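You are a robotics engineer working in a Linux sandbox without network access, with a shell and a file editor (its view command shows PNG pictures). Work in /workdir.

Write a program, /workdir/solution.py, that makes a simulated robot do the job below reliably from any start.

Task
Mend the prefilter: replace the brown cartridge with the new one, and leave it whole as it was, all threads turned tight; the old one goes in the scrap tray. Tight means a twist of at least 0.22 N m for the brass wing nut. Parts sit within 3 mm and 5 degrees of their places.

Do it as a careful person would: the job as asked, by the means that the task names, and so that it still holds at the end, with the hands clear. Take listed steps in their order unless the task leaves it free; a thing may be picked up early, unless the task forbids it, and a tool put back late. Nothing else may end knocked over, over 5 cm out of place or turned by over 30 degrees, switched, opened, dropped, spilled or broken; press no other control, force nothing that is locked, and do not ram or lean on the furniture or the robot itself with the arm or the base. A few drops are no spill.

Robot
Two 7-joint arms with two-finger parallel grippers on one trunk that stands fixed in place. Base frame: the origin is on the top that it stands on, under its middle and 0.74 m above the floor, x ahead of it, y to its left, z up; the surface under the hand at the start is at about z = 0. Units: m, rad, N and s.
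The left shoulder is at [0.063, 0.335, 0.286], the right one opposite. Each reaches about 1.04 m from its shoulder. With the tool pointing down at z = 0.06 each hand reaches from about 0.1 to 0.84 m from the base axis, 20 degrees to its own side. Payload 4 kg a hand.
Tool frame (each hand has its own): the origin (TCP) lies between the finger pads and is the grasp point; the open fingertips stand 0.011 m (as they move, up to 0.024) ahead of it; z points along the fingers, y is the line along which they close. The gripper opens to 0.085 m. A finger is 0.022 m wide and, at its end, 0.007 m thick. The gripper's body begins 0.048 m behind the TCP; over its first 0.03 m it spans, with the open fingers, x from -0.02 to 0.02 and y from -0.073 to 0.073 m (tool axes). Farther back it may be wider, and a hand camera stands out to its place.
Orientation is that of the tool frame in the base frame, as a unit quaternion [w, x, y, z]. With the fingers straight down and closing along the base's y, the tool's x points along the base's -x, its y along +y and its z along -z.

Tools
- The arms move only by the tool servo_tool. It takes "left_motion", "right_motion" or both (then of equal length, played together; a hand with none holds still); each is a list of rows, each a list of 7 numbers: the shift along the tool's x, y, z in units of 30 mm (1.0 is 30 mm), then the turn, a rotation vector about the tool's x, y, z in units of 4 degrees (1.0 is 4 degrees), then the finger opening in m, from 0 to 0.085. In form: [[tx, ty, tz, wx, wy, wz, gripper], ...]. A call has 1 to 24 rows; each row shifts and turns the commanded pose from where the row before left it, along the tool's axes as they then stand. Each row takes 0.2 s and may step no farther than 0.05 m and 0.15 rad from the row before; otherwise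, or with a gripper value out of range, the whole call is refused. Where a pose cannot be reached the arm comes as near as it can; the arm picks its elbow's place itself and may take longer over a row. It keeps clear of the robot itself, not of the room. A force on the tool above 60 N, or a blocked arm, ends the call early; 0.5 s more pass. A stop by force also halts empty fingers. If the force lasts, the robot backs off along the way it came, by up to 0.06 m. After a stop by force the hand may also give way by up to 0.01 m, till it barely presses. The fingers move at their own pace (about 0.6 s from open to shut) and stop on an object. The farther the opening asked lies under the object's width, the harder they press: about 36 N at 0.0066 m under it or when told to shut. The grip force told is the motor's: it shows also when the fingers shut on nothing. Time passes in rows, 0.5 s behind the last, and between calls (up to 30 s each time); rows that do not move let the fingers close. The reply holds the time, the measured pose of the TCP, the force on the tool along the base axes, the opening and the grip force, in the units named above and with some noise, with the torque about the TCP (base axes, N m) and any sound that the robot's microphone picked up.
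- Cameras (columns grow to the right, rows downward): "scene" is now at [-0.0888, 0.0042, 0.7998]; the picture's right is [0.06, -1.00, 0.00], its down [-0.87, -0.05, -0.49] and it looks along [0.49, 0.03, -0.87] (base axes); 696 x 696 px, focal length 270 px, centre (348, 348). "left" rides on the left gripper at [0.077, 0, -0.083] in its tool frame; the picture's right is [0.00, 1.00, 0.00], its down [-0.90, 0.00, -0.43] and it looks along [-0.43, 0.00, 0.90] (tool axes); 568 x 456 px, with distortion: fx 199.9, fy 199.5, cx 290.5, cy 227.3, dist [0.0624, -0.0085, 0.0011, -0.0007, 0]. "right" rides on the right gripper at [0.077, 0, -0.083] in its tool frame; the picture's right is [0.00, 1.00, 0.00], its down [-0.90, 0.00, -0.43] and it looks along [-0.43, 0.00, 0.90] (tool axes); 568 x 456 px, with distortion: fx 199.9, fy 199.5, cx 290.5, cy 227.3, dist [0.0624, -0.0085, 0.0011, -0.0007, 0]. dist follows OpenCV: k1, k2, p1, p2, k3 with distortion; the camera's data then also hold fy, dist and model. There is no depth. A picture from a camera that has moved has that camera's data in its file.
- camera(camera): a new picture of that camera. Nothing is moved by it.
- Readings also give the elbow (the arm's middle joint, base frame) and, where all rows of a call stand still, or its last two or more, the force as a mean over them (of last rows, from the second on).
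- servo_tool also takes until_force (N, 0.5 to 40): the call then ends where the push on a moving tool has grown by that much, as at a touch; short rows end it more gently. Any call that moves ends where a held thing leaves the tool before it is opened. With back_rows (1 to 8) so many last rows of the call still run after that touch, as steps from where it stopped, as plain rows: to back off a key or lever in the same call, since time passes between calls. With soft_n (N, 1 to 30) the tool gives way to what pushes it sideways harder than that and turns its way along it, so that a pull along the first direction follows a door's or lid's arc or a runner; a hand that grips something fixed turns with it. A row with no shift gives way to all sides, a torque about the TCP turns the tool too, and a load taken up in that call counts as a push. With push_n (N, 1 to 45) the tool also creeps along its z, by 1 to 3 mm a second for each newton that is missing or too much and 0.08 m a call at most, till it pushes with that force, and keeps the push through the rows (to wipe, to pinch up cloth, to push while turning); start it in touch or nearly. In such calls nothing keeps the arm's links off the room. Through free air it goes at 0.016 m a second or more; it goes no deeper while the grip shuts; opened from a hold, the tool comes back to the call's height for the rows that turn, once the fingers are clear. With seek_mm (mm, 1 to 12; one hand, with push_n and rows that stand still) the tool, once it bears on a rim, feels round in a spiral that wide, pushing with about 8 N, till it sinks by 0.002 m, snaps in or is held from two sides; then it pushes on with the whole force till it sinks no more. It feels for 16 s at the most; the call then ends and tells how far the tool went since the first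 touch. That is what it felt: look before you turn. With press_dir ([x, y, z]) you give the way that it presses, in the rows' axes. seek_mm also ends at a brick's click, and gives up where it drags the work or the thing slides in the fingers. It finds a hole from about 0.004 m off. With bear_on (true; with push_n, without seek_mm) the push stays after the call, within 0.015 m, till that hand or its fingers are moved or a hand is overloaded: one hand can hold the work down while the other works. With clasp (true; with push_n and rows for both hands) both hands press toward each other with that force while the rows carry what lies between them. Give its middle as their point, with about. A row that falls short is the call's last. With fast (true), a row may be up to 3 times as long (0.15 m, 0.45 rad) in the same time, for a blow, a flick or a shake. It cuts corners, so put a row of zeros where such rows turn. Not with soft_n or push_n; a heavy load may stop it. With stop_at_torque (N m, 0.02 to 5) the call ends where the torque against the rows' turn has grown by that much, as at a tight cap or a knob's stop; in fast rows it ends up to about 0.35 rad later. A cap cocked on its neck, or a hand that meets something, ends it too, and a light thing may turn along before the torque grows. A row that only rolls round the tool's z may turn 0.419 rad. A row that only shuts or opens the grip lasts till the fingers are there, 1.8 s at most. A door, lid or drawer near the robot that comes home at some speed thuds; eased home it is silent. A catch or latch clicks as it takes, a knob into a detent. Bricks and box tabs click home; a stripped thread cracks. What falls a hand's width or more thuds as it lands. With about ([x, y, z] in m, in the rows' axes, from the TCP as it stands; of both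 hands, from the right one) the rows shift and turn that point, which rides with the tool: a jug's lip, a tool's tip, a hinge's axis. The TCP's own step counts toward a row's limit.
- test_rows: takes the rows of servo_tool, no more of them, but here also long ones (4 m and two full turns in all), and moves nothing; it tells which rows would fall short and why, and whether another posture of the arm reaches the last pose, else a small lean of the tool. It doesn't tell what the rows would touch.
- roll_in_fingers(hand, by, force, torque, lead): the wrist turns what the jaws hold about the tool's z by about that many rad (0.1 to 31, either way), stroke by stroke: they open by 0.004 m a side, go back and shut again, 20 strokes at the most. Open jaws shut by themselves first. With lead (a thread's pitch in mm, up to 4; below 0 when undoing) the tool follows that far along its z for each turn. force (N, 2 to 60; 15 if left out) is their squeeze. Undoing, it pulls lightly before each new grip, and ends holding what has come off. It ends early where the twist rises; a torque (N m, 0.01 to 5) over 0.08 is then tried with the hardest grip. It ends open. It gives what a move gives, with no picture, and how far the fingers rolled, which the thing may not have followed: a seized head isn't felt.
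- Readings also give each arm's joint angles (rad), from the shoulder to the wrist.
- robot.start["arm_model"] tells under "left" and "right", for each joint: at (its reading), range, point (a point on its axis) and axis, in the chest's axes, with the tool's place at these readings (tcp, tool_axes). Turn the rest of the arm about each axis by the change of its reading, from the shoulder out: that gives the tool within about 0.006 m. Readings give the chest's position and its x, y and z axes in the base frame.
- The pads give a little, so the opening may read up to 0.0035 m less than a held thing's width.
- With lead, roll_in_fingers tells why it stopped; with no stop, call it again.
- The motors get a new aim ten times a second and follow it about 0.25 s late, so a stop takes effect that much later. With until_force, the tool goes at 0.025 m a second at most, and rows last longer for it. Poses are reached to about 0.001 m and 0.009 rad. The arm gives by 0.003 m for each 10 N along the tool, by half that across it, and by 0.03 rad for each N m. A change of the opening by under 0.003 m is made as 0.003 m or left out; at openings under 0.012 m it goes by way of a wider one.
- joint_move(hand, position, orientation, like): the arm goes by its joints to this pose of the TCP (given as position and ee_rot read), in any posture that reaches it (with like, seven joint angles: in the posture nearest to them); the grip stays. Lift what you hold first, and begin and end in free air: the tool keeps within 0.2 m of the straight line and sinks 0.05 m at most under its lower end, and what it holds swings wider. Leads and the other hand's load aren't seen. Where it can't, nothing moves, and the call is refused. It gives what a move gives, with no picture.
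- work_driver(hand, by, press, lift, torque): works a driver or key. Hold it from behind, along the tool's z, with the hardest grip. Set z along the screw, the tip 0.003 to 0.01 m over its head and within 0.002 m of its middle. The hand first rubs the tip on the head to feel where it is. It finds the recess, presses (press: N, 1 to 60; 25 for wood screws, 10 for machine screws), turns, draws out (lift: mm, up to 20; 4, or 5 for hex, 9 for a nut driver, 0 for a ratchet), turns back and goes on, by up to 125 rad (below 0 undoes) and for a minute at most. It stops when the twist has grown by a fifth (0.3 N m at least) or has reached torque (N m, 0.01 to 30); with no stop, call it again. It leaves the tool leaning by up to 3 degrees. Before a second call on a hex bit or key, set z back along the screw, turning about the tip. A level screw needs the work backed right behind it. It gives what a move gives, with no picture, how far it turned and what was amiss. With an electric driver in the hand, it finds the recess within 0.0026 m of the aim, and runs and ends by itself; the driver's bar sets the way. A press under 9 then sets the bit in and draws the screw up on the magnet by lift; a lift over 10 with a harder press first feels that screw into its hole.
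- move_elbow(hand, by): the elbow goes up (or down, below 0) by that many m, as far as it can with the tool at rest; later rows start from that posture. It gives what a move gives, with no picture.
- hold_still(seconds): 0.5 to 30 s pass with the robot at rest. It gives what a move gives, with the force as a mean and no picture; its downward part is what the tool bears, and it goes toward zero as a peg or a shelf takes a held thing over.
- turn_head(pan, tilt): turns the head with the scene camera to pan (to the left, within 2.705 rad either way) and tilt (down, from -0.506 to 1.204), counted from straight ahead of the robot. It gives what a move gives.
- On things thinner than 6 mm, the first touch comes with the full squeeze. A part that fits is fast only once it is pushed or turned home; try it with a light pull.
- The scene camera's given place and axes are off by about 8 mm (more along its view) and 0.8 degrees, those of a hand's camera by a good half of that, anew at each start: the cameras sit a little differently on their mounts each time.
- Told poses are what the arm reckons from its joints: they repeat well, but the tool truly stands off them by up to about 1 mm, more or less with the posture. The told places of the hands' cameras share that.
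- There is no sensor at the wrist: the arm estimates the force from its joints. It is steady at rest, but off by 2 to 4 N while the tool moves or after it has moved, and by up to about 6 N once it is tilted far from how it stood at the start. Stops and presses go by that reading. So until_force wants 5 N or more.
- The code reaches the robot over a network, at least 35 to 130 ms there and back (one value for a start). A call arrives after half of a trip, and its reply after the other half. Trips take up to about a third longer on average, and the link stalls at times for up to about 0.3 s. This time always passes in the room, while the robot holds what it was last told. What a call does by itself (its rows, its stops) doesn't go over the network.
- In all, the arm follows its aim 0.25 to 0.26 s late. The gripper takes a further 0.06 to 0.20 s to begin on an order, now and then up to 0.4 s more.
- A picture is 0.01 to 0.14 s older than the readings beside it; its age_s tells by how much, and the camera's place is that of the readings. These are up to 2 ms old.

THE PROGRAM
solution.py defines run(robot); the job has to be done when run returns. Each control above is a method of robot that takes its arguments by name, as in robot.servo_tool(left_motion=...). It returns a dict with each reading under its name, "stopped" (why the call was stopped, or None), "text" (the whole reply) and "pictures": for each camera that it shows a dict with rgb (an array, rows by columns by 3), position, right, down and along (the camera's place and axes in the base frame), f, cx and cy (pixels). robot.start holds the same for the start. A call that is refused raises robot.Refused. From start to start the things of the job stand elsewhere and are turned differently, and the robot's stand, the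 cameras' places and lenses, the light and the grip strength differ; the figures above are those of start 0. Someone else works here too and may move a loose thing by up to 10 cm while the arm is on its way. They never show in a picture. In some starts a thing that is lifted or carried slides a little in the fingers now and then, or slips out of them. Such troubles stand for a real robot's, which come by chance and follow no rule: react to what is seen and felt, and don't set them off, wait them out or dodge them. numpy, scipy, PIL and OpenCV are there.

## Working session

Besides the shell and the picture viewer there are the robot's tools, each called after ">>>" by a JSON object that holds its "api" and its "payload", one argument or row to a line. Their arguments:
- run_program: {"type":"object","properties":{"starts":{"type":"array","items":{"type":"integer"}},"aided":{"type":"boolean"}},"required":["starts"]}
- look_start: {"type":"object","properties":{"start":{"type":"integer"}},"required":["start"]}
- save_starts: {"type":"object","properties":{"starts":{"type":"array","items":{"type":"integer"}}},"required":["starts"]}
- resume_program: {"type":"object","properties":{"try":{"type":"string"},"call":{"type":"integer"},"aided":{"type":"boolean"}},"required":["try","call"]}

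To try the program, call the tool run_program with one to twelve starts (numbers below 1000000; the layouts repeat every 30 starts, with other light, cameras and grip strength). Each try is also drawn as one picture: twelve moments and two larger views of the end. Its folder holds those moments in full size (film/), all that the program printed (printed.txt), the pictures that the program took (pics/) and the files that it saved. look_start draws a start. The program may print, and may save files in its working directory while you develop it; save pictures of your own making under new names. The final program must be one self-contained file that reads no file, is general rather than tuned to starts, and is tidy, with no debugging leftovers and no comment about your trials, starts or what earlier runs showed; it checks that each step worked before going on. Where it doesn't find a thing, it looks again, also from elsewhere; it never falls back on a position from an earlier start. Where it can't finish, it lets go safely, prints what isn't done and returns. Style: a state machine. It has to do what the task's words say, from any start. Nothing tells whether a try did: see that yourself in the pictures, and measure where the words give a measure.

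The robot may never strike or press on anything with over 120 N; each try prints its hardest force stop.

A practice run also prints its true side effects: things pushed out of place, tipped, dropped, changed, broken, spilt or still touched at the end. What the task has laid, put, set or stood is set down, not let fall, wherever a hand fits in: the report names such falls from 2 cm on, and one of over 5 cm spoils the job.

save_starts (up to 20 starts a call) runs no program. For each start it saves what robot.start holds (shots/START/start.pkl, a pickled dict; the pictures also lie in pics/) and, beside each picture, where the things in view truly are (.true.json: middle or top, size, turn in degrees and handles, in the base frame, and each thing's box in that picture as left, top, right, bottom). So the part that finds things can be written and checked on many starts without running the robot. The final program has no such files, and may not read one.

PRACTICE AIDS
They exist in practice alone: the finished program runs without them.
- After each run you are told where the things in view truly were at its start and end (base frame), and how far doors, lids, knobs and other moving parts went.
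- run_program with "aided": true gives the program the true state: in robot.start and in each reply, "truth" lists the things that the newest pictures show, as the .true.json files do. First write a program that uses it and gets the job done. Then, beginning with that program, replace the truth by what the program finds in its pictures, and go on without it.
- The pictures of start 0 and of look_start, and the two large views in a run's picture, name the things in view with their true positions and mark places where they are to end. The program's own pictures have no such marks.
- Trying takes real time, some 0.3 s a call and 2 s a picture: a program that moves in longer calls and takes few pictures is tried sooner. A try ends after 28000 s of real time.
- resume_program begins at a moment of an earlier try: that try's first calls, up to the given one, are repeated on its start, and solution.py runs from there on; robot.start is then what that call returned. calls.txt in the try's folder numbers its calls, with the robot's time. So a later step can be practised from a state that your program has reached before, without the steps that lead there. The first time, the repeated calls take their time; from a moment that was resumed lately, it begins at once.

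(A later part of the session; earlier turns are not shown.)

```bash
cd /workdir; ls; ls dev; wc -l dev/main.py; sed -n 1,380p dev/main.py
```

```text
dev
pics
runs
shots
solution.py
start0
J.pkl
a1.py
a2.py
a3.py
base.py
build.sh
c1.py
c2.py
c3.py
data.py
e1.py
e10.py
e11.py
e2.py
e3.py
e4.py
e5.py
e6.py
e7.py
e8.py
e9.py
ed.py
exp1.py
lib.py
m1.png
m2.png
main.py
main_v1.py
main_v2.py
mont.py
p.py
rp.py
shim.py
sv.py
t1.py
t2.py
t3.py
t4.py
t5.py
t6.py
tr.sh
v.py
x.py
1409 dev/main.py
"""Change the cartridge of a well-water prefilter.

The filter is a stack on a threaded rod: cartridge, clear dome, wing nut. A state
machine (Job) takes the stack apart, scraps the old cartridge and builds it up
again. Everything is found in pictures; every descent is guarded by force. A part
that has moved or fallen is looked for, stood up if need be, and taken again.

Units are m, rad, N and N m; places are in the base frame.
"""
import math
from dataclasses import dataclass, replace
from operator import itemgetter

import cv2
import numpy as np
from scipy import optimize
from scipy.spatial import cKDTree
from scipy.spatial.transform import Rotation

PI = math.pi
UP = np.array([0.0, 0.0, 1.0])
MERIT = itemgetter(0)  # options are tuples that begin with their merit


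# ---------------------------------------------------------------- geometry

def at(xy, z):
    return np.array([xy[0], xy[1], z], float)


def heading(angle):
    return np.array([math.cos(angle), math.sin(angle)])


def apart(a, b):
    """Level distance between points, or arrays of points."""
    return np.linalg.norm(np.asarray(a)[..., :2] - np.asarray(b)[..., :2], axis=-1)


def wrap(angle):
    return (angle + PI) % (2 * PI) - PI


def circle(count):
    return np.arange(count) * 2 * PI / count


def attitude(yaw, tilt):
    """Axes that are tipped about y, then turned about the vertical."""
    (c, s), (ct, st) = heading(yaw), heading(tilt)
    return np.array([[c * ct, -s, c * st], [s * ct, c, s * st], [-st, 0.0, ct]])


def tool_axes(yaw, lean=0.0):
    """Fingers down, camera on the side away from yaw; a lean above 0 lowers the camera."""
    return attitude(yaw, PI - lean)


def offsets(reach, cell):
    steps = np.arange(-round(reach / cell), round(reach / cell) + 1) * cell
    return np.meshgrid(steps, steps, indexing="ij")


def level_grid(centre, z, reach, cell):
    x, y = offsets(reach, cell)
    return np.stack([centre[0] + x, centre[1] + y, np.full_like(x, z)], -1)


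def column(xy, radius, height):
    """Points on an upright cylinder that stands on the table."""
    ring = [xy[:2] + r * heading(a) for a in circle(12) for r in (radius / 2, radius)]
    return np.array([at(p, z) for p in ring for z in np.arange(height, 0, -0.015)])


# ---------------------------------------------------------------- what things look like

def strip(x0, x1, y0, y1):
    return lambda x, y: (x0 <= x) & (x <= x1) & (y0 <= y) & (y <= y1)


def box(x0, x1, y0, y1):
    """A strip together with its mirror image across the x axis."""
    return lambda x, y: strip(x0, x1, y0, y1)(x, abs(y))


def boxes(x0, x1, y0, y1):
    """A strip together with its mirror images across both axes."""
    return lambda x, y: strip(x0, x1, y0, y1)(abs(x), abs(y))


def band(inner, outer):
    return lambda x, y: (inner <= np.hypot(x, y)) & (np.hypot(x, y) <= outer)


@dataclass(frozen=True)
class Pattern:
    """A thing from above: patches (colour, wanted or not, shape) on a level plane."""
    z: float
    size: float
    period: float
    patches: tuple


FILTER = Pattern(0.03, 0.13, PI, (
    ("red", True, box(0.08, 0.12, 0, 0.009)),
    ("red", True, box(-0.12, -0.08, 0, 0.009)),
    ("red", False, boxes(0.08, 0.12, 0.025, 0.04)),
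    ("blue", True, boxes(0, 0.04, 0, 0.04))))
TRAY = Pattern(0.02, 0.11, PI, (
    ("green", True, boxes(0, 0.068, 0, 0.083)),
    ("wood", False, boxes(0, 0.068, 0, 0.083))))
LEAFLET_FOOT = Pattern(0.0, 0.25, 2 * PI, (
    ("wood", True, box(-0.03, -0.003, 0, 0.21)),
    ("white", False, box(-0.02, -0.003, 0, 0.21)),
    ("wood", False, box(0.003, 0.02, 0, 0.205)),
    ("white", True, box(0.003, 0.02, 0, 0.205)),
    ("white", False, box(0, 0.03, 0.215, 0.24))))
NUT_AFAR = Pattern(0.012, 0.04, PI, (
    ("brass", True, boxes(0, 0.006, 0, 0.022)),
    ("brass", False, boxes(0.015, 0.025, 0, 0.025)),
    ("white", False, band(0.028, 0.04))))
NUT_WINGS = Pattern(0.014, 0.03, PI, (
    ("brass", True, band(0.005, 0.009)),
    ("brass", True, boxes(0, 0.003, 0.011, 0.025)),
    ("brass", False, boxes(0.006, 0.012, 0.011, 0.025))))
NUT_LYING = Pattern(0.011, 0.035, 2 * PI, (
    ("brass", True, box(-0.0115, 0.002, 0, 0.009)),
    ("brass", True, box(0.001, 0.0115, 0.016, 0.026)),
    ("brass", False, box(0.005, 0.014, 0, 0.008)),
    ("brass", False, box(-0.016, -0.007, 0.018, 0.028))))
DOME_STANDING = Pattern(0.147, 0.05, 0, (
    ("blue", True, band(0.007, 0.016)),
    ("blue", False, band(0.023, 0.036)),
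    ("white", False, band(0.045, 0.05))))
DOME_LYING = Pattern(0.04, 0.1, 2 * PI, (
    ("blue", True, box(0.053, 0.072, 0, 0.017)),
    ("blue", False, box(0.075, 0.085, 0, 0.02)),
    ("blue", False, box(-0.07, 0.045, 0, 0.035)),
    ("glass", True, box(-0.07, 0.045, 0, 0.037)),
    ("glass", False, box(-0.07, 0.045, 0.042, 0.052))))


def standing_cartridge(colour):
    return Pattern(0.11, 0.04, 0, (
        (colour, True, band(0.013, 0.024)),
        ("white", False, band(0, 0.007)),
        (colour, False, band(0.03, 0.04))))


def lying_cartridge(colour):
    return Pattern(0.026, 0.08, PI, (
        (colour, True, boxes(0, 0.053, 0, 0.022)),
        (colour, False, strip(-0.053, 0.053, 0.029, 0.04)),
        (colour, False, strip(-0.053, 0.053, -0.04, -0.029)),
        (colour, False, box(0.06, 0.07, 0, 0.022)),
        (colour, False, box(-0.07, -0.06, 0, 0.022))))


# ---------------------------------------------------------------- the parts

STANDING, LYING, INVERTED = 0.0, PI / 2, PI


@dataclass(frozen=True)
class Part:
    """Heights count from the part's foot."""
    name: str
    colour: str
    height: float
    radius: float
    face: float        # height of the flat face round the bore
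    bore: float        # radius of the bore
    rim: float         # radius within which that face is even
    width: float       # between the fingers
    grip: float        # height of the TCP when it is held from above
    seat: float        # height of the foot over the table when it is put on the rod
    looks: tuple       # (tilt, pattern) for each way in which it can rest
    lifting: tuple     # grips from above when it lies: (along, z, turn, width, leans)
    righting: tuple    # leaning grips that allow a quarter roll towards upright: (along, z, lean, width)

    @property
    def carry(self):
        return max(SAFE_HEIGHT, self.grip + ROD_TOP + MOST_SLIDE + 0.008)


def cartridge(name, colour):
    return Part(name, colour, height=0.11, radius=0.026, face=0.11, bore=0.01, rim=0.02,
                width=0.052, grip=0.111, seat=0.053,
                looks=((STANDING, standing_cartridge(colour)), (LYING, lying_cartridge(colour))),
                lifting=tuple((along, 0.033, 0.0, 0.052, (0.0, -0.4, 0.4)) for along in (0.0, 0.03)),
                righting=((0.04, 0.03, -0.78, 0.052), (0.04, 0.031, 0.6, 0.052)))


OLD = cartridge("brown cartridge", "brown")
NEW = cartridge("new cartridge", "white")
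DOME = Part("dome", "blue", height=0.147, radius=0.0385, face=0.147, bore=0.005, rim=0.012,
            width=0.035, grip=0.151, seat=0.045,
            looks=((STANDING, DOME_STANDING), (LYING, DOME_LYING)),
            lifting=((0.066, 0.048, 0.0, 0.035, (0.0,)), (0.0, 0.048, 0.0, 0.075, (0.0, -0.4, 0.4)),
                     (-0.04, 0.048, 0.0, 0.075, (0.0, -0.4, 0.4))),
            righting=((0.0775, 0.045, -0.78, 0.035), (0.076, 0.048, 0.6, 0.035)))
NUT = Part("wing nut", "brass", height=0.023, radius=0.0088, face=0.014, bore=0.0043, rim=0.008,
           width=0.0176, grip=0.026, seat=0.2, looks=((STANDING, NUT_AFAR),),
           lifting=((-0.004, 0.026, PI / 2, 0.018, (0.0, -0.4, 0.4)),),
           righting=((0.013, 0.0215, -0.96, 0.052), (0.009, 0.0235, 0.6, 0.052)))

ROD_TOP = 0.207
NUT_HOME = 0.192       # the nut's foot when it is screwed down
NUT_SPAN = 0.052
WING_TIP = 0.004       # the wings are widest this far above the nut's middle
FLATS = PI / 8         # the hub's flats lie this far off the wings
HALF_PITCH = 0.000625
TIGHT = 0.9            # twist to reach; the reading wanders by a third of it
TRAY_FLOOR = 0.004
TRAY_RIM = 0.03
TRAY_INSIDE = np.array([0.067, 0.082])

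WORKSPACE = np.array([0.3, -0.1])
MAST_FOOT = np.array([(0.0, 0.0, 0.02), (0.0, 0.0, 0.07), (0.015, 0.0, 0.12), (-0.03, 0.0, 0.12), (-0.075, 0.0, 0.12)])
HOMES = {"right": (0.30, -0.47, 0.45), "left": (0.28, 0.27, 0.45)}
SAFE_HEIGHT = 0.32     # the empty hand passes over everything
HOVER = 0.045
LIFT = 0.025           # clears the table
MOST_SLIDE = 0.02      # how far a part can sink in the fingers and still be held
OPEN = 0.085
CAMERA_OFFSET = 0.077
LIMB = 0.055           # radius that covers the arms and the foot of the head's mast
ROOMY = 0.04           # a wider gap than this is no better


@dataclass(frozen=True)
class Pose:
    """Where a loose part rests. Its z runs from foot to top, the nut's wings along its y."""
    xy: np.ndarray
    yaw: float = 0.0
    tilt: float = STANDING
    floor: float = 0.0

    def local(self, points):
        """Level places in the pose's own axes."""
        return (points[..., :2] - self.xy) @ attitude(self.yaw, 0.0)[:2, :2]

    def placed(self, points):
        return self.xy + points @ attitude(self.yaw, 0.0)[:2, :2].T

    def middle(self, part):
        return at(self.xy, self.floor + (part.radius if self.tilt == LYING else part.height / 2))

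    def footprint(self, part):
        """Columns (xy, radius, height) that cover the part."""
        top = 2 * self.middle(part)[2]
        if part is NUT:
            return [(self.xy, NUT_SPAN / 2, top)]
        ends = np.linspace(-1, 1, 5) * (part.height / 2 - part.radius / 2) * math.sin(self.tilt)
        return [(self.xy + along * heading(self.yaw), part.radius, top) for along in ends]


@dataclass(frozen=True)
class Grip:
    place: np.ndarray
    axes: np.ndarray
    width: float
    result: float      # the tilt in which the part can be set down with this grip
    cost: float = 0.0
    spare: float = 0.03

    @property
    def opening(self):
        return min(OPEN, self.width + self.spare)

    @property
    def straight(self):
        return self.result == STANDING and self.axes[2, 2] < -0.999


def upright_grips(part, pose, leans=(0.0,)):
    if part is NUT:
        yaws = [pose.yaw + side * PI / 2 + flat for side in (-1, 1) for flat in (-FLATS, FLATS)]
    else:
        yaws = circle(24)
    place = at(pose.xy, pose.floor + part.grip)
    return [Grip(place, tool_axes(yaw, lean), part.width, pose.tilt, 0.01 * abs(lean))
            for lean in leans for yaw in yaws]


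def lifting_grips(part, pose):
    """Grips that move a fallen part as it lies. The middle is the best place for them."""
    if pose.tilt == INVERTED:
        return upright_grips(part, pose, (0.0, -0.4, 0.4))
    return [Grip(at(pose.xy + along * heading(pose.yaw), pose.floor + z + 0.006 * abs(lean)),
                 tool_axes(pose.yaw + turn + flip, lean), width, LYING, 0.01 * abs(lean) + 0.1 * abs(along))
            for along, z, turn, width, leans in part.lifting for lean in leans for flip in (0.0, PI)]


def righting_grips(part, pose):
    """From the top end, leaning, so that the wrist can roll the part by a quarter turn."""
    back = WING_TIP if pose.tilt == INVERTED else 0.0
    return [Grip(at(pose.xy + (along - back) * heading(pose.yaw), pose.floor + z),
                 tool_axes(pose.yaw + PI * (lean > 0), lean), width, pose.tilt - PI / 2, 0.01)
            for along, z, lean, width in part.righting]


# ---------------------------------------------------------------- pictures

def ramp(value, zero, one):
    return np.clip((value - zero) / (one - zero), 0.0, 1.0)


def smear(image, kernel):
    return cv2.filter2D(image, -1, kernel.astype(np.float32), borderType=cv2.BORDER_REPLICATE)


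class Leaflet:
    """The leaning card with the instructions. Its drawings look much like the parts."""
    HALF_WIDTH, LENGTH, LEAN = 0.21, 0.324, math.radians(35)

    def __init__(self, xy, yaw):
        self.foot, self.axes = at(xy, 0.0), attitude(yaw, self.LEAN)  # x into the card, z up along it

    def covers(self, local, margin):
        return (abs(local[..., 1]) < self.HALF_WIDTH + margin) & (local[..., 2] < self.LENGTH + margin)

    def in_line(self, eye, points):
        """Whether the line of sight through each point meets the card."""
        eye, points = ((p - self.foot) @ self.axes for p in (eye, points))
        along = eye[0] / (eye[0] - points[..., 0] + 1e-9)
        crossing = eye + (points - eye) * along[..., None]
        return (along > 0) & (crossing[..., 2] > -0.012) & self.covers(crossing, 0.02)

    def outline(self, points):
        """The given points without those that float over the card, and points on the card."""
        local = (points - self.foot) @ self.axes
        floating = self.covers(local, 0.03) & (local[:, 0] < 0) & ((points - self.foot)[:, :2] @ self.axes[:2, 0] > -0.02)
        card = [[0, y, z] for y in np.linspace(-1, 1, 43) * self.HALF_WIDTH for z in np.linspace(0, self.LENGTH, 33)]
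        return np.concatenate([points[~floating], self.foot + card @ self.axes.T])


def colour_map(colour, light, warm, yellow):
    """How much each pixel looks like a colour, from its tone against the wood of the table."""
    cool, gold = -(warm + yellow), yellow - warm
    return {
        "light": lambda: light,
        "gold": lambda: gold,
        "wood": lambda: ramp(np.hypot(warm, yellow), 0.12, 0.08) * ramp(light, 0.65, 0.5),
        "red": lambda: ramp(warm - abs(yellow), 0.12, 0.27),
        "green": lambda: ramp(-warm, 0.3, 0.45),
        "blue": lambda: ramp(cool, 0.26, 0.38) * ramp(yellow, -0.1, -0.17),
        "glass": lambda: ramp(cool, 0.05, 0.18) * ramp(light, 0.7, 0.5),
        "white": lambda: (ramp(light + 2 * np.minimum(cool, 0.2), 0.45, 0.8) * ramp(cool, 0.02, 0.1)
                          * ramp(cool, 0.48, 0.38) * ramp(gold, 0.3, 0.2)),
        "brass": lambda: ramp(gold, 0.1, 0.3) * ramp(warm, -0.3, -0.2),
        "brown": lambda: ramp(np.minimum(warm, yellow), 0.06, 0.15) * ramp(gold, 0.25, 0.12),
    }[colour]()


class View:
    """A picture with its camera, and with the pixels that the robot itself leaves clear."""

    def __init__(self, picture, correction, wood, leaflet, body, finger_gap=None):
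        self.leaflet = leaflet
        self.told_place = np.array(picture["position"], float)
        self.told_axes = np.array([picture[key] for key in ("right", "down", "along")], float).T
        self.focal = np.array([picture["f"], picture.get("fy", picture["f"])])
        self.centre = np.array([picture["cx"], picture["cy"]])
        self.lens = np.array(picture.get("dist", np.zeros(5)), float)
        self.correct(correction)

        level = np.log(cv2.GaussianBlur(np.asarray(picture["rgb"], np.float32), (0, 0), 0.7) + 4)
        red, green, blue = np.moveaxis(level, -1, 0)
        tone = np.dstack([green, red - green, green - blue])
        self.clear = np.ones_like(green)
        self.hide_body(body)
        if finger_gap is not None:
            self.hide_fingers(finger_gap)
        self.wood = self.wood_tone(tone, wood)
        self.tone = np.ascontiguousarray(np.moveaxis(tone - self.wood, -1, 0))

    def map(self, colour):
        return colour_map(colour, *self.tone)
```

```bash
cd /workdir; sed -n 380,760p dev/main.py
```

```text
    def hide_fingers(self, gap):
        """The fingers fill the lower part of a hand's picture, but for the gap between them."""
        rows, columns = np.indices(self.clear.shape)
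        down, right = (rows - self.centre[1]) / self.focal[1], (columns - self.centre[0]) / self.focal[0]
        self.clear[(down > 0.12) & ((abs(right) >= 3.8 * gap) | (down > 0.68))] = 0

    def hide_body(self, centres):
        for centre in centres:
            sight = centre - self.place
            if sight @ self.axes[:, 2] > 2 * LIMB:
                across = np.linalg.svd(sight[None])[2][1:]
                rim = centre + LIMB * np.array([heading(angle) for angle in circle(12)]) @ across
                cv2.fillConvexPoly(self.clear, np.round(self.project(rim)).astype(np.int32), 0)

    def correct(self, correction):
        """Shift and turn the camera on its mount."""
        self.place = self.told_place + self.told_axes @ correction[:3]
        self.axes = self.told_axes @ Rotation.from_rotvec(correction[3:]).as_matrix()

    def wood_tone(self, tone, guess):
        """The commonest tone near the guess, on the plane of the table."""
        table = level_grid(WORKSPACE, 0.0, 0.32, 0.006)
        samples = self.sample(tone, table)[self.sample(self.clear, table) > 0.99]
        if guess is None:
            by_warmth = samples[samples[:, 1].argsort()]
            guess = np.median(by_warmth[len(samples) // 2: len(samples) * 4 // 5], 0)
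        for _ in range(3):
            alike = np.linalg.norm((samples - guess)[:, 1:], axis=1) < 0.06
            if alike.sum() > 100:
                guess = np.median(samples[alike], 0)
        return guess

    def project(self, points):
        x, y, z = np.moveaxis((points - self.place) @ self.axes, -1, 0)
        x, y = (np.clip(v / np.maximum(z, 1e-6), -3, 3) for v in (x, y))
        k1, k2, p1, p2, k3 = self.lens
        r = np.minimum(x * x + y * y, 5.0)
        gain = 1 + r * (k1 + r * (k2 + r * k3))
        bent = [x * gain + 2 * p1 * x * y + p2 * (r + 2 * x * x),
                y * gain + 2 * p2 * x * y + p1 * (r + 2 * y * y)]
        return np.stack(bent, -1) * self.focal + self.centre

    def sample(self, image, grid):
        pixels = self.project(grid).astype(np.float32)
        return cv2.remap(image, pixels[..., 0], pixels[..., 1], cv2.INTER_LINEAR)

    def sees(self, grid):
        seen = self.sample(self.clear, grid)
        return seen * ~self.leaflet.in_line(self.place, grid) if self.leaflet else seen

    def slope(self, point):
        """Level shift for each m of height along the line of sight to a point."""
        return (point - self.place)[:2] / (point - self.place)[2]


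def shares(views, colours, grid):
    """For each colour and point, the share of the views that see the point in that colour."""
    seen = [view.sees(grid) for view in views]
    count = np.maximum(sum(seen), min(2, len(views)))
    return {colour: sum(view.sample(view.map(colour), grid) * sees for view, sees in zip(views, seen)) / count
            for colour in colours}


def search(views, pattern, centre, reach, cell, count=1, turns=24):
    """The best fits (score from 0 to 1, xy, yaw) of a pattern within reach of a centre."""
    grid = level_grid(centre, pattern.z, reach + pattern.size, cell)
    maps = shares(views, {colour for colour, _, _ in pattern.patches}, grid)
    x, y = offsets(pattern.size, cell)
    yaws = np.arange(max(1, round(turns * pattern.period / PI))) * PI / turns
    scores = np.ones((len(yaws), *grid.shape[:2]), np.float32)
    for score, yaw in zip(scores, yaws):
        c, s = heading(yaw)
        for colour, wanted, shape in pattern.patches:
            inside = shape(c * x + s * y, c * y - s * x)
            found = smear(maps[colour], inside / max(inside.sum(), 1))
            score *= found if wanted else 1 - found
    top = scores.max(0) * (apart(grid, centre) <= reach)
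    fits = []
    for _ in range(count):
        i, j = np.unravel_index(top.argmax(), top.shape)
        fits.append((top[i, j], grid[i, j, :2], yaws[scores[:, i, j].argmax()]))
        top = top * (apart(grid, grid[i, j]) > 0.05)
    return fits


def find_bore(view, part, near, reach, shade="light"):
    """The middle of a part's bore, at the height of near; None if it isn't clearly seen.

    The bore is darker than the face round it; with the rod in the nut it is less golden.
    """
    cell = max(part.bore / 20, reach / 150)
    radius = np.hypot(*offsets(part.rim, cell))
    disc = (radius <= part.rim) / np.sum(radius <= part.rim)
    step = np.clip((radius - part.bore) / (0.25 * part.bore), -1, 1)
    step -= np.sum(step * disc)
    step /= math.sqrt(np.sum(step ** 2 * disc))
    face = disc * (radius > 1.2 * part.bore)

    grid = level_grid(near, near[2], reach + part.rim, cell)
    patch = view.sample(view.map(shade), grid)
    spread = smear(patch ** 2, disc) - smear(patch, disc) ** 2
    match = smear(patch, step * disc) / np.sqrt(spread + 0.03 ** 2)
    match *= smear(view.sample(view.map(part.colour), grid), face / face.sum()) > 0.25
    match *= apart(grid, near) <= reach
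    best = np.unravel_index(match.argmax(), match.shape)
    return grid[best] if match[best] > 0.7 else None


def fit_mount(views, marks):
    """From several sightings of one mark: the camera's error, the mark's xy, the misfit in pixels."""
    pixels = [view.project(mark) for view, mark in zip(views, marks)]
    likely = np.array([0.004] * 3 + [0.007] * 3)

    def misfit(guess):
        for view in views:
            view.correct(guess[:6])
        mark = at(guess[6:], marks[0][2])
        errors = [view.project(mark) - pixel for view, pixel in zip(views, pixels)]
        return np.concatenate([*errors, 0.4 * guess[:6] / likely])

    start = np.concatenate([np.zeros(6), np.median(marks, 0)[:2]])
    fit = optimize.least_squares(misfit, start, x_scale=0.005, loss="soft_l1", f_scale=0.8).x
    return fit[:6], fit[6:], np.mean(abs(misfit(fit)[:-6]))


def carve(views):
    """Points that may be solid: the views see neither table nor tray through them."""
    ground = level_grid(WORKSPACE, 0.0, 0.7, 0.01)
    levels = np.arange(0.0, 0.4, 0.02)
    seen, through = np.zeros((2, len(levels), *ground.shape[:2]))
    for view in views:
        flat = cv2.erode((view.map("wood") + view.map("green")) * view.clear, np.ones((3, 3)))
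        seen += [view.sample(view.clear, ground + z * UP) for z in levels]
        through += [view.sample(flat, ground + z * UP) for z in levels]
    solid, top = np.ones(ground.shape[:2], bool), np.full(ground.shape[:2], -1.0)
    for z, opaque in zip(levels, through < np.clip(0.25 * seen, 0.6, 1.5)):
        solid = (solid | (z < 0.09)) & opaque  # shaded feet take on the table's colour: low levels need no footing
        top[solid] = z
    return np.concatenate([ground[top >= z] + z * UP for z in levels])


# ---------------------------------------------------------------- the arms

class Trouble(Exception):
    """A step did not work out."""


class Slipped(Trouble):
    """The held part has left the fingers."""


class Arm:
    """One arm. Keeps the commanded pose, since servo rows are steps from it."""

    def __init__(self, robot, name):
        self.robot, self.name, self.home = robot, name, np.array(HOMES[name])
        self.neighbour = next(home for other, home in HOMES.items() if other != name)
        self.side = 1 if name == "right" else -1
        model = robot.start["arm_model"][name]
        joints = np.array(model["point"])
        self.shoulder = np.array(robot.start["chest position"]) + at(joints[0], joints[1][2])
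        self.links = [np.linalg.norm(b - a) for a, b in (
            (joints[1], joints[3]), (joints[3], joints[5]), (joints[5], np.array(model["tcp"])))]
        self.low, self.high = np.array(model["range"]).T
        self.reply = robot.start
        self.opening = OPEN
        self.load = None    # width of what the fingers carry
        self.aim = None     # the pose last made for
        self.origin = None  # where the last swing began
        self.failures = []  # aims at which something went wrong
        self.adopt_pose()

    def read(self, key):
        return np.array(self.reply[f"{self.name}_{key}"])

    def adopt_pose(self):
        w, x, y, z = self.read("ee_rot")
        self.place, self.axes = self.read("position"), Rotation.from_quat([x, y, z, w]).as_matrix()

    def posture(self, place, axes):
        """Joint angles for a pose with the elbow up; None if they are too near their ends."""
        upper, fore, hand = self.links
        x, y, z = place - hand * axes[:, 2] - self.shoulder
        bend = (x * x + y * y + z * z - upper ** 2 - fore ** 2) / (2 * upper * fore)
        if abs(bend) > 0.95:
            return None
        swing, elbow = math.atan2(y, x), math.acos(bend)
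        lift = math.atan2(math.hypot(x, y), z) - math.atan2(fore * math.sin(elbow), upper + fore * bend)
        wrist = attitude(swing, lift + elbow).T @ axes
        twist, roll = math.atan2(wrist[1, 2], wrist[0, 2]), math.atan2(-wrist[2, 1], wrist[2, 0])
        flex = math.acos(np.clip(wrist[2, 2], -1, 1))
        angles = np.array([self.side * swing, lift, 0, elbow, -self.side * twist, flex, -self.side * roll])
        spare = np.minimum(angles - self.low, self.high - angles)
        return angles if np.all(spare > [0.5, 0.1, 0, 0.07, 0.3, 0.07, 0.3]) and flex > 0.4 else None

    def outline(self):
        """Points along the arm as it stands, from its foot to its wrist."""
        joints = [at(self.shoulder, 0.0), self.shoulder, self.read("elbow"),
                  self.place - self.links[2] * self.axes[:, 2]]
        return np.concatenate([np.linspace(a, b, 14) for a, b in zip(joints, joints[1:])])

    def hand_spheres(self, place, axes, opening):
        """Centres and radii of spheres that cover fingers, gripper, wrist and camera."""
        spheres = np.array(
            [[0, side * y, z, r] for side in (-1, 1) for y, z, r in (
                (opening / 2 + 0.004, 0.005, 0.01), (opening / 2 + 0.012, -0.02, 0.014),
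                (opening / 4 + 0.033, -0.055, 0.02))]
            + [[0, 0, z, 0.045] for z in (-0.1, -0.16, -0.22, -0.28, -0.33)]
            + [[0.08, 0, -0.092, 0.025], [0.06, -0.025, -0.16, 0.03], [0.06, 0.025, -0.16, 0.03]])
        return place + spheres[:, :3] @ axes.T, spheres[:, 3]

    def gap(self, obstacles, place, axes, opening):
        """The room round the hand in a pose; -inf in the table or where the other hand rests."""
        centres, radii = self.hand_spheres(place, axes, opening)
        if np.min(centres[:, 2] - radii) < 0 or np.min(apart(centres, self.neighbour)) < 0.145:
            return -math.inf
        return min(ROOMY, np.min(obstacles.query(centres, distance_upper_bound=0.1)[0] - radii))

    def postures(self, way, step):
        """Joint angles along a way, if the arm can follow it without changing its posture."""
        angles = [self.posture(*pose) for pose in way]
        smooth = all(entry is not None for entry in angles) and np.max(abs(np.diff(angles, axis=0))) < step
        return angles if smooth else None

    def merit(self, obstacles, place, axes, opening, over=SAFE_HEIGHT):
        """How good a pose is to come down to: its gap, less for wrist travel and for failures there."""
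        angles = self.postures([(at(place, max(over, place[2])), axes), (place, axes)], 1.6)
        if angles is None:
            return -math.inf
        travel = abs(angles[0][6] - self.read("joint angles")[6])
        failures = sum(apart(place, p) < 0.03 and np.trace(axes.T @ a) > 2.8 for p, a in self.failures)
        return self.gap(obstacles, place, axes, opening) - 0.001 * travel - 0.02 * failures

    def can_glide(self, obstacles, place, axes):
        """Whether the straight way to a pose is free and keeps the arm in one posture."""
        start, turn = at(self.place, place[2]), Rotation.from_matrix(self.axes.T @ axes).as_rotvec()
        way = [(start + share * (place - start), self.axes @ Rotation.from_rotvec(share * turn).as_matrix())
               for share in np.linspace(0, 1, 9)]
        return bool(self.postures(way, 0.5)) and all(self.gap(obstacles, *pose, self.load) > 0.01 for pose in way)

    def rows_to(self, place, axes=None, pace=0.03):
        turn = np.zeros(3) if axes is None else Rotation.from_matrix(self.axes.T @ axes).as_rotvec()
        shift = place - self.place
        count = math.ceil(max(np.linalg.norm(shift) / pace, np.linalg.norm(turn) / 0.14, 1))
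        return self.rows(shift, turn, count)

    def rows_round(self, angle, rise=0.0, pace=0.4):
        """Turn about the vertical, anticlockwise from above, with the fingers down."""
        return self.rows(rise * UP, -angle * UP, math.ceil(abs(angle) / pace))

    def rows_grip(self, opening):
        self.opening = opening
        return self.rows(np.zeros(3), np.zeros(3), 1)

    def rows(self, shift, turn, count):
        rows, step = [], Rotation.from_rotvec(turn / count).as_matrix()
        for _ in range(count):
            row = [*(self.axes.T @ shift / count / 0.03), *(turn / count / math.radians(4)), self.opening]
            rows.append([float(value) for value in row])
            self.axes = self.axes @ step
        self.place = self.place + shift
        return rows

    def note(self, reply, guarded=False):
        """Take in a reply; tell whether a guard stopped the call."""
        self.reply = reply
        stopped = reply["stopped"]
        if stopped:
            self.adopt_pose()
        if self.load and ("left the tool" in (stopped or "") or self.read("opening") < self.load - 0.008):
            self.load = None
            raise Slipped("the part slipped out of the fingers")
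        if stopped and not guarded:
            raise Trouble(f"the {self.name} arm was stopped: {stopped}")
        return bool(stopped)

    def play(self, rows, **guard):
        for first in range(0, len(rows), 24):
            motion = {f"{self.name}_motion": rows[first:first + 24]}
            if self.note(self.robot.servo_tool(**motion, **guard), bool(guard)):
                return True
        return False

    def fingers(self, opening):
        self.load = None
        self.play(self.rows_grip(opening))

    def move(self, place, axes=None, within=0.002):
        """A straight move through free air, corrected by the measured place."""
        for _ in range(4):
            self.play(self.rows_to(place, axes))
            miss = np.linalg.norm(self.read("position") - place)
            if miss <= within:
                return
            self.place = self.read("position")
        if miss > 0.004:
            raise Trouble(f"the {self.name} hand fell short of its aim")

    def feel_down(self, z, force):
        """Go straight down to z; tell whether something was touched on the way."""
        return self.play(self.rows_to(at(self.place, z), pace=force / 1500), until_force=force)

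    def lower(self, z):
        """Go down to z where nothing should be in the way."""
        aim = at(self.place, z)
        if self.feel_down(z, 14) or np.linalg.norm(self.read("position") - aim) > 0.004:
            raise Trouble(f"the {self.name} hand was held up on its way down")

    def rise(self, z):
        """Straight up to z, slowly at first in case the hand is in touch with something."""
        if self.place[2] < z - 0.002:
            self.play(self.rows_to(at(self.place, min(z, self.place[2] + 0.012)), pace=0.004))
            self.move(at(self.place, z))

    def swing(self, place, axes, angles):
        """Move by the joints, high over the table."""
        origin = self.place, self.axes, self.read("joint angles")
        x, y, z, w = Rotation.from_matrix(axes).as_quat().tolist()
        self.note(self.robot.joint_move(hand=self.name, position=place.tolist(),
                                        orientation=[w, x, y, z], like=angles.tolist()))
        self.place, self.axes, self.origin = place, axes, origin
        if np.linalg.norm(self.read("position") - place) > 0.004:
            self.adopt_pose()
            raise Trouble(f"the {self.name} hand fell short of its aim")

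    def go(self, place, axes, over=SAFE_HEIGHT):
        """Up to the height over, across, and down to the pose. Out of a corner it goes as it came."""
        above, self.aim = at(place, max(over, place[2])), (place, axes)
        angles = self.posture(above, axes)
        if angles is None:
            raise Trouble(f"the place is out of the {self.name} arm's reach")
        self.rise(over)
        try:
            self.swing(above, axes, angles)
        except self.robot.Refused:
            if self.origin is None:
                raise
            back, *rest = self.origin
            self.swing(at(back, max(over, back[2])), *rest)
            self.swing(above, axes, angles)
        if place[2] < above[2]:
            self.lower(place[2])

    def go_home(self):
        if np.linalg.norm(self.place - self.home) > 0.01:
            self.go(self.home, tool_axes(PI))


# ---------------------------------------------------------------- the job

TABLE, SCRAP, ROD = "on the table", "in the scrap tray", "on the filter"
TAKE_APART = [(NUT, TABLE), (DOME, TABLE)]
BUILD_UP = [(NEW, ROD), (DOME, ROD), (NUT, ROD)]
MOST_SCANS = 4
MOST_SETBACKS = 60
MOST_STATES = 900


@dataclass(frozen=True)
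class Hold:
    """A part in the fingers, with the pose in which it rested when it was gripped."""
    part: Part
    arm: Arm
    grip: Grip
    source: Pose

    def tool_pose(self, pose, lift=0.0):
        """The tool's place and axes that bring the part into a pose."""
        turn = attitude(pose.yaw, pose.tilt) @ attitude(self.source.yaw, self.source.tilt).T
        offset = turn @ (self.grip.place - self.source.middle(self.part))
        return pose.middle(self.part) + offset + lift * UP, turn @ self.grip.axes

    def merit(self, obstacles, pose):
        return self.arm.merit(obstacles, *self.tool_pose(pose), self.grip.opening, self.part.carry)


class Job:
    """The state machine. Each state does one thing, checks it and returns the next state."""

    def __init__(self, robot):
```

```bash
cd /workdir; sed -n 760,1100p dev/main.py
```

```text
    def __init__(self, robot):
        self.robot = robot
        self.right = Arm(robot, "right")
        self.left = Arm(robot, "left")
        self.arms = (self.right, self.left)
        self.corrections = {camera: np.zeros(6) for camera in ("scene", "left", "right")}
        self.wood = dict.fromkeys(self.corrections)
        self.views = []         # the latest pictures
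        self.clutter = None     # points that the hands keep away from
        self.axis = None        # xy of the rod
        self.pipes = None       # yaw of the filter's pipes
        self.tray = None
        self.leaflet = None
        self.on_rod = {OLD, DOME, NUT}
        self.poses = {}         # loose parts whose pose is known
        self.hints = {}         # for the others, the places to look at first
        self.scans = 0          # searches of the table for the part that is wanted
        self.fallen = set()     # parts that have not been gripped since they fell
        self.hold = None
        self.steps = [(NEW, TABLE), *TAKE_APART, (OLD, SCRAP), *BUILD_UP, (OLD, SCRAP)]
        self.undone = []
        self.thread = 0         # half turns that it took to undo the nut
        self.half_turns = 0     # and those that it has been done up by since
        self.setbacks = 0

    def run(self):
        state, count = self.decide, 0
        while state:
            try:
                state = state()
            except (Trouble, self.robot.Refused) as trouble:
                print(f"{state.__name__}: {trouble}")
                self.setbacks += 1
                state = self.take_stock if isinstance(trouble, Slipped) else self.back_off
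            count += 1
            if state and (self.setbacks > MOST_SETBACKS or count > MOST_STATES):
                state = self.give_up
        for part, goal in dict.fromkeys(self.undone):
            if goal != TABLE:
                print(f"Not done: the {part.name} is not safely {goal}.")
        if not self.undone:
            print("Done: the new cartridge is in, the nut is tight, the old cartridge is in the tray.")

    @property
    def part(self):
        return self.steps[0][0]

    @property
    def goal(self):
        return self.steps[0][1]

    # -------- states

    def decide(self):
        """Choose what the first open step needs next."""
        if self.axis is None:
            return self.survey
        if not self.steps:
            return self.withdraw
        part, goal = self.steps[0]
        if self.hold:
            if goal == SCRAP and self.tray_spot(self.hold, self.obstacles()):
                return self.scrap
            return self.mount if goal == ROD and self.fit_to_mount(self.hold) else self.park
        if part in self.on_rod:
            if part is NUT:
                return self.tighten if goal == ROD else self.unscrew
            return self.tick_off if goal == ROD else self.take_off
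        if part not in self.poses:
            return self.find if self.hints.get(part) else self.scan
        pose = self.poses[part]
        if goal == SCRAP and self.in_tray(pose.xy, part.radius - 0.004) and part not in self.fallen:
            return self.tick_off
        return self.tick_off if goal == TABLE and pose.tilt == STANDING else self.pick

    def tick_off(self):
        part, goal = self.steps.pop(0)
        print(f"The {part.name} is {goal}.")
        return self.decide

    def survey(self):
        """Find the tray and the filter."""
        for wide in (False, True):
            views = self.overview(wide)
            score, xy, yaw = search(views, TRAY, WORKSPACE, 0.6, 0.005)[0]
            if score < 0.25:
                continue
            self.tray = Pose(xy, yaw)
            for score, xy, _ in search(views, FILTER, WORKSPACE, 0.35, 0.004, count=3):
                if score > 0.01 and self.calibrate(xy):
                    self.pipes = search(self.views, FILTER, self.axis, 0.002, 0.002)[0][2]
                    self.locate_leaflet()
                    self.map_table()
                    self.hints[NEW] = self.candidates(NEW, self.views)[:3]
                    return self.decide
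        raise Trouble("the filter or the tray was not found")

    def scan(self):
        """List the places where the part may be; after the first time, look from more sides."""
        part = self.part
        if self.scans == MOST_SCANS:
            print(f"The {part.name} was not found.")
            self.scans = 0
            if part is not OLD:
                return self.give_up
            self.steps = [step for step in self.steps if step[0] is not OLD]
            self.undone.append((OLD, SCRAP))
            return self.decide
        self.scans += 1
        views = self.overview(wide=self.scans > 1) + [self.peer(self.axis, SAFE_HEIGHT, CAMERA_OFFSET)]
        self.hints[part] = self.candidates(part, views)[:2 + self.scans]
        return self.decide

    def find(self):
        """Look closely at the likeliest place."""
        part = self.part
        pose = self.examine(part, self.hints[part].pop(0))
        if pose:
            self.poses[part], self.scans = pose, 0
            self.map_table()
        return self.decide

    def unscrew(self):
        """Undo the nut by half turns; a light pull after each tells when it is free."""
        arm = self.right
        z = NUT_HOME + NUT.grip
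        self.straddle_nut(z, FLATS)
        half_turns = 0
        for _ in range(30):
            before = arm.read("position")[2]
            arm.play(arm.rows_grip(0.0) + arm.rows_round(PI, HALF_PITCH)
                     + arm.rows_to(arm.place + 0.004 * UP) + arm.rows_grip(0.0))
            self.check_width(arm, NUT.width)
            half_turns += 1
            z += HALF_PITCH
            if arm.read("position")[2] - before > 0.003:
                break
            arm.play(arm.rows_grip(0.07) + arm.rows_to(at(self.axis, z)) + arm.rows_round(-PI))
        else:
            raise Trouble("the nut does not come off")
        self.thread, self.half_turns = max(self.thread, half_turns), 0
        grip = Grip(at(self.axis, NUT.seat + NUT.grip), tool_axes(PI / 2 + FLATS), NUT.width, STANDING)
        self.take(Hold(NUT, arm, grip, Pose(self.axis, floor=NUT.seat)))
        arm.play(arm.rows_round(-PI))  # turning back brings the elbow up again
        return self.decide

    def take_off(self):
        """Lift the dome or a cartridge off the rod."""
        pose = Pose(self.axis, floor=self.part.seat)
        options = [(grip, pose) for grip in upright_grips(self.part, pose)]
        hold = self.choose_hold(options, self.obstacles([(self.axis, 0.06)]))
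        arm, grip = hold.arm, hold.grip
        self.engage(arm, grip.opening).go(grip.place + HOVER * UP, grip.axes)
        if arm.feel_down(grip.place[2], 10):  # it hangs on the rod above its seat
            arm.move(arm.place + 0.011 * UP)
        arm.fingers(0.0)
        self.take(hold)
        return self.decide

    def pick(self):
        """Take a loose part in the way that suits its pose and the room round it."""
        part = self.part
        pose = self.poses.pop(part)
        self.hints.setdefault(part, []).append(pose.xy)  # should this fail, other likely places come first
        self.fallen.discard(part)
        hold = self.choose_hold(self.grips(part, pose), self.obstacles(pose.footprint(part)))
        arm, grip = hold.arm, hold.grip
        self.engage(arm, OPEN).go(grip.place + HOVER * UP, grip.axes)
        if self.fit_to_mount(hold):
            pose = self.centre_over(arm, part, pose)
            hold = replace(hold, grip=replace(grip, place=at(pose.xy, grip.place[2])), source=pose)
        else:
            self.confirm(arm, part, pose)
        arm.fingers(grip.opening)
        if arm.feel_down(grip.place[2], 10) and arm.place[2] > grip.place[2] + 0.008:
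            raise Trouble(f"the fingers did not get down beside the {part.name}")
        arm.fingers(0.0)
        self.take(hold)
        return self.decide

    def park(self):
        """Set the held part down: where it is if there is room, else on a free stretch of the table."""
        part, hold, arm = self.part, self.hold, self.hold.arm
        obstacles, finisher = self.obstacles(), self.finisher()
        if self.goal != TABLE:
            self.setbacks += 1
        poses = [Pose(hold.source.xy, hold.source.yaw + turn, hold.grip.result) for turn in circle(12)]
        options = [(self.park_merit(obstacles, pose, finisher), pose) for pose in poses]
        for merit, pose in sorted(options, key=MERIT, reverse=True):
            place, axes = hold.tool_pose(pose)
            above = at(place, max(place[2] + LIFT, arm.place[2]))
            if merit > 0.02 and arm.can_glide(obstacles, above, axes):
                arm.rise(above[2])
                arm.move(above, axes)
                return self.set_down(pose)

        spots = np.array([(x, y, 0.0) for x in np.arange(0.13, 0.7, 0.02) for y in np.arange(-0.7, 0.5, 0.02)])
        worth = np.minimum(obstacles.query(spots)[0], 0.14) - 0.1 * apart(spots, self.axis)
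        for user in (arm, finisher):
            worth -= abs(apart(spots, user.shoulder) - 0.42) > 0.14
        poses = [(worth[i], Pose(spots[i, :2], yaw, hold.grip.result))
                 for i in np.argsort(-worth)[:60:2] for yaw in circle(12)]
        merit, pose = max(((value + self.park_merit(obstacles, pose, finisher), pose) for value, pose in poses),
                          key=MERIT)
        if merit == -math.inf:
            raise Trouble(f"there is no free place for the {part.name}")
        arm.go(*hold.tool_pose(pose, LIFT), part.carry)
        return self.set_down(pose)

    def scrap(self):
        """Put the old cartridge in the tray, after a fresh look at where the tray is."""
        hold, tray = self.hold, self.tray
        _, pose = self.tray_spot(hold, self.obstacles())
        place, axes = hold.tool_pose(pose)
        hold.arm.go(at(place, OLD.carry), axes, OLD.carry)
        hold.arm.aim = place, axes
        if not self.locate_tray([self.look(hold.arm.name), self.look("scene")]):
            raise Trouble("the tray is not to be seen")
        if apart(self.tray.xy, tray.xy) > 0.01:
            return self.decide
        hold.arm.lower(place[2] + LIFT)
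        return self.set_down(pose)

    def mount(self):
        """Thread the held part on the rod, down to its seat."""
        part, hold, arm = self.part, self.hold, self.right
        obstacles = self.obstacles([(self.axis, 0.06)])
        poses = [Pose(self.axis, yaw, floor=part.seat) for yaw in circle(24)]
        place, axes = hold.tool_pose(max(poses, key=lambda pose: hold.merit(obstacles, pose)))
        arm.go(at(place, part.carry), axes, part.carry)
        arm.move(at(place, part.grip + ROD_TOP + MOST_SLIDE), within=0.0007)
        for attempt in range(4):
            # A tube that has sunk in the fingers is seated while the hand is still high.
            slack = MOST_SLIDE if attempt and part is not NUT else 0.0045
            if arm.feel_down(place[2] - 0.012, 7) and -0.0045 < arm.place[2] - place[2] < slack:
                self.release(OPEN if part is not NUT else 0.05)
                self.on_rod.add(part)
                return self.decide
            if attempt == 3 or arm.read("position")[2] < place[2] - 0.0045:
                break
            arm.play(arm.rows_grip(0.0) * 2, push_n=8, seek_mm=5)
            arm.adopt_pose()
            arm.move(arm.place + 0.002 * UP)
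        raise Trouble(f"the {part.name} did not come down on its seat")

    def tighten(self):
        """Run the nut down by half turns till it bears, then draw it tight."""
        arm = self.right
        self.straddle_nut(NUT_HOME + NUT.grip + 0.001, -FLATS)
        rest, bears = arm.axes, False
        while not bears and self.half_turns < self.thread + 6:
            arm.play(arm.rows_grip(0.07) + arm.rows_round(PI))
            bears = arm.play(arm.rows_grip(0.0) + arm.rows_round(-PI, pace=0.2), stop_at_torque=0.7)
            self.check_width(arm, NUT.width)
            self.half_turns += 1
        twist = self.draw_tight(arm) if bears else 0.0
        arm.fingers(0.07)
        arm.rise(ROD_TOP + 0.05)
        arm.move(arm.place, rest)
        if bears and twist < TIGHT / 2:
            self.half_turns -= 1
            raise Trouble("the nut is not tight yet")
        if not bears or self.half_turns < self.thread - 2:
            self.steps[:1] = [*TAKE_APART, (NEW, TABLE), *BUILD_UP]
            raise Trouble("the nut did not run down as far as it came up")
        print(f"The nut took a twist of {twist:.2f} N m.")
        self.doubt(OLD)
        return self.tick_off

    def take_stock(self):
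        """After a slip: see whether the part fell on the rod."""
        part = self.part
        self.hold = None
        for arm in self.arms:
            arm.fingers(OPEN)
        self.hints.pop(part, None)
        self.fallen.add(part)
        view = self.peer(self.axis, SAFE_HEIGHT, 0.0)
        face = Pattern(part.seat + part.face, part.rim, 0, ((part.colour, True, band(1.3 * part.bore, part.rim)),))
        if search([view], face, self.axis, 0.004, 0.0005)[0][0] > 0.6:
            self.on_rod.add(part)
            if self.goal == ROD and part is not NUT:
                self.steps.insert(0, (part, TABLE))
        return self.decide

    def back_off(self):
        """After a step that failed: get clear, and put down whatever is held."""
        for arm in self.arms:
            arm.adopt_pose()
            if arm.aim:
                arm.failures.append(arm.aim)
            if not arm.load:
                arm.fingers(min(OPEN, float(arm.read("opening")) + 0.03))
            arm.rise(self.part.carry if arm.load else SAFE_HEIGHT)
        return self.park if self.hold else self.decide

    def withdraw(self):
        for arm in self.arms:
            arm.go_home()

    def give_up(self):
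        """Leave the open steps undone, set down what is held and clear the hands."""
        for move in (self.park, self.let_go, self.withdraw):
            try:
                if self.hold or move == self.withdraw:
                    move()
            except (Trouble, self.robot.Refused) as trouble:
                print(f"{move.__name__}: {trouble}")
        self.undone += self.steps

    # -------- seeing

    def look(self, camera):
        picture = self.robot.camera(camera=camera)["pictures"][camera]
        body = np.concatenate([MAST_FOOT, self.left.outline(), self.right.outline()])
        gap = next((0.0 if arm.load else arm.opening for arm in self.arms if arm.name == camera), None)
        view = View(picture, self.corrections[camera], self.wood[camera], self.leaflet, body, gap)
        if self.wood[camera] is None:
            self.wood[camera] = view.wood
        self.views = [*self.views[-24:], view]
        return view

    def overview(self, wide):
        """Pictures from the head and both hands; if wide, from more places over the table."""
        for arm in reversed(self.arms):
            arm.go_home()
            arm.fingers(OPEN)
        self.robot.turn_head(pan=-0.1, tilt=1.1)
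        views = [self.look(camera) for camera in self.corrections]
        stations = [(self.right, xy) for xy in ((0.45, -0.35), (0.42, -0.05), (0.22, -0.1), (0.2, -0.6))]
        for arm, xy in stations + [(self.left, (0.42, 0.12)), (self.left, (0.2, 0.15))] if wide else []:
            for yaw in (-PI / 2, PI / 2):
                if arm.posture(at(xy, 0.4), tool_axes(yaw)) is not None:
                    self.engage(arm, OPEN).go(at(xy, 0.4), tool_axes(yaw))
                    views.append(self.look(arm.name))
        return views

    def calibrate(self, xy):
        """Sight the rod's tip from all round: that fixes the rod and the right camera's mount."""
        arm, views, marks = self.right, [], []
        azimuth = math.atan2(*(xy - arm.shoulder[:2])[::-1])
```

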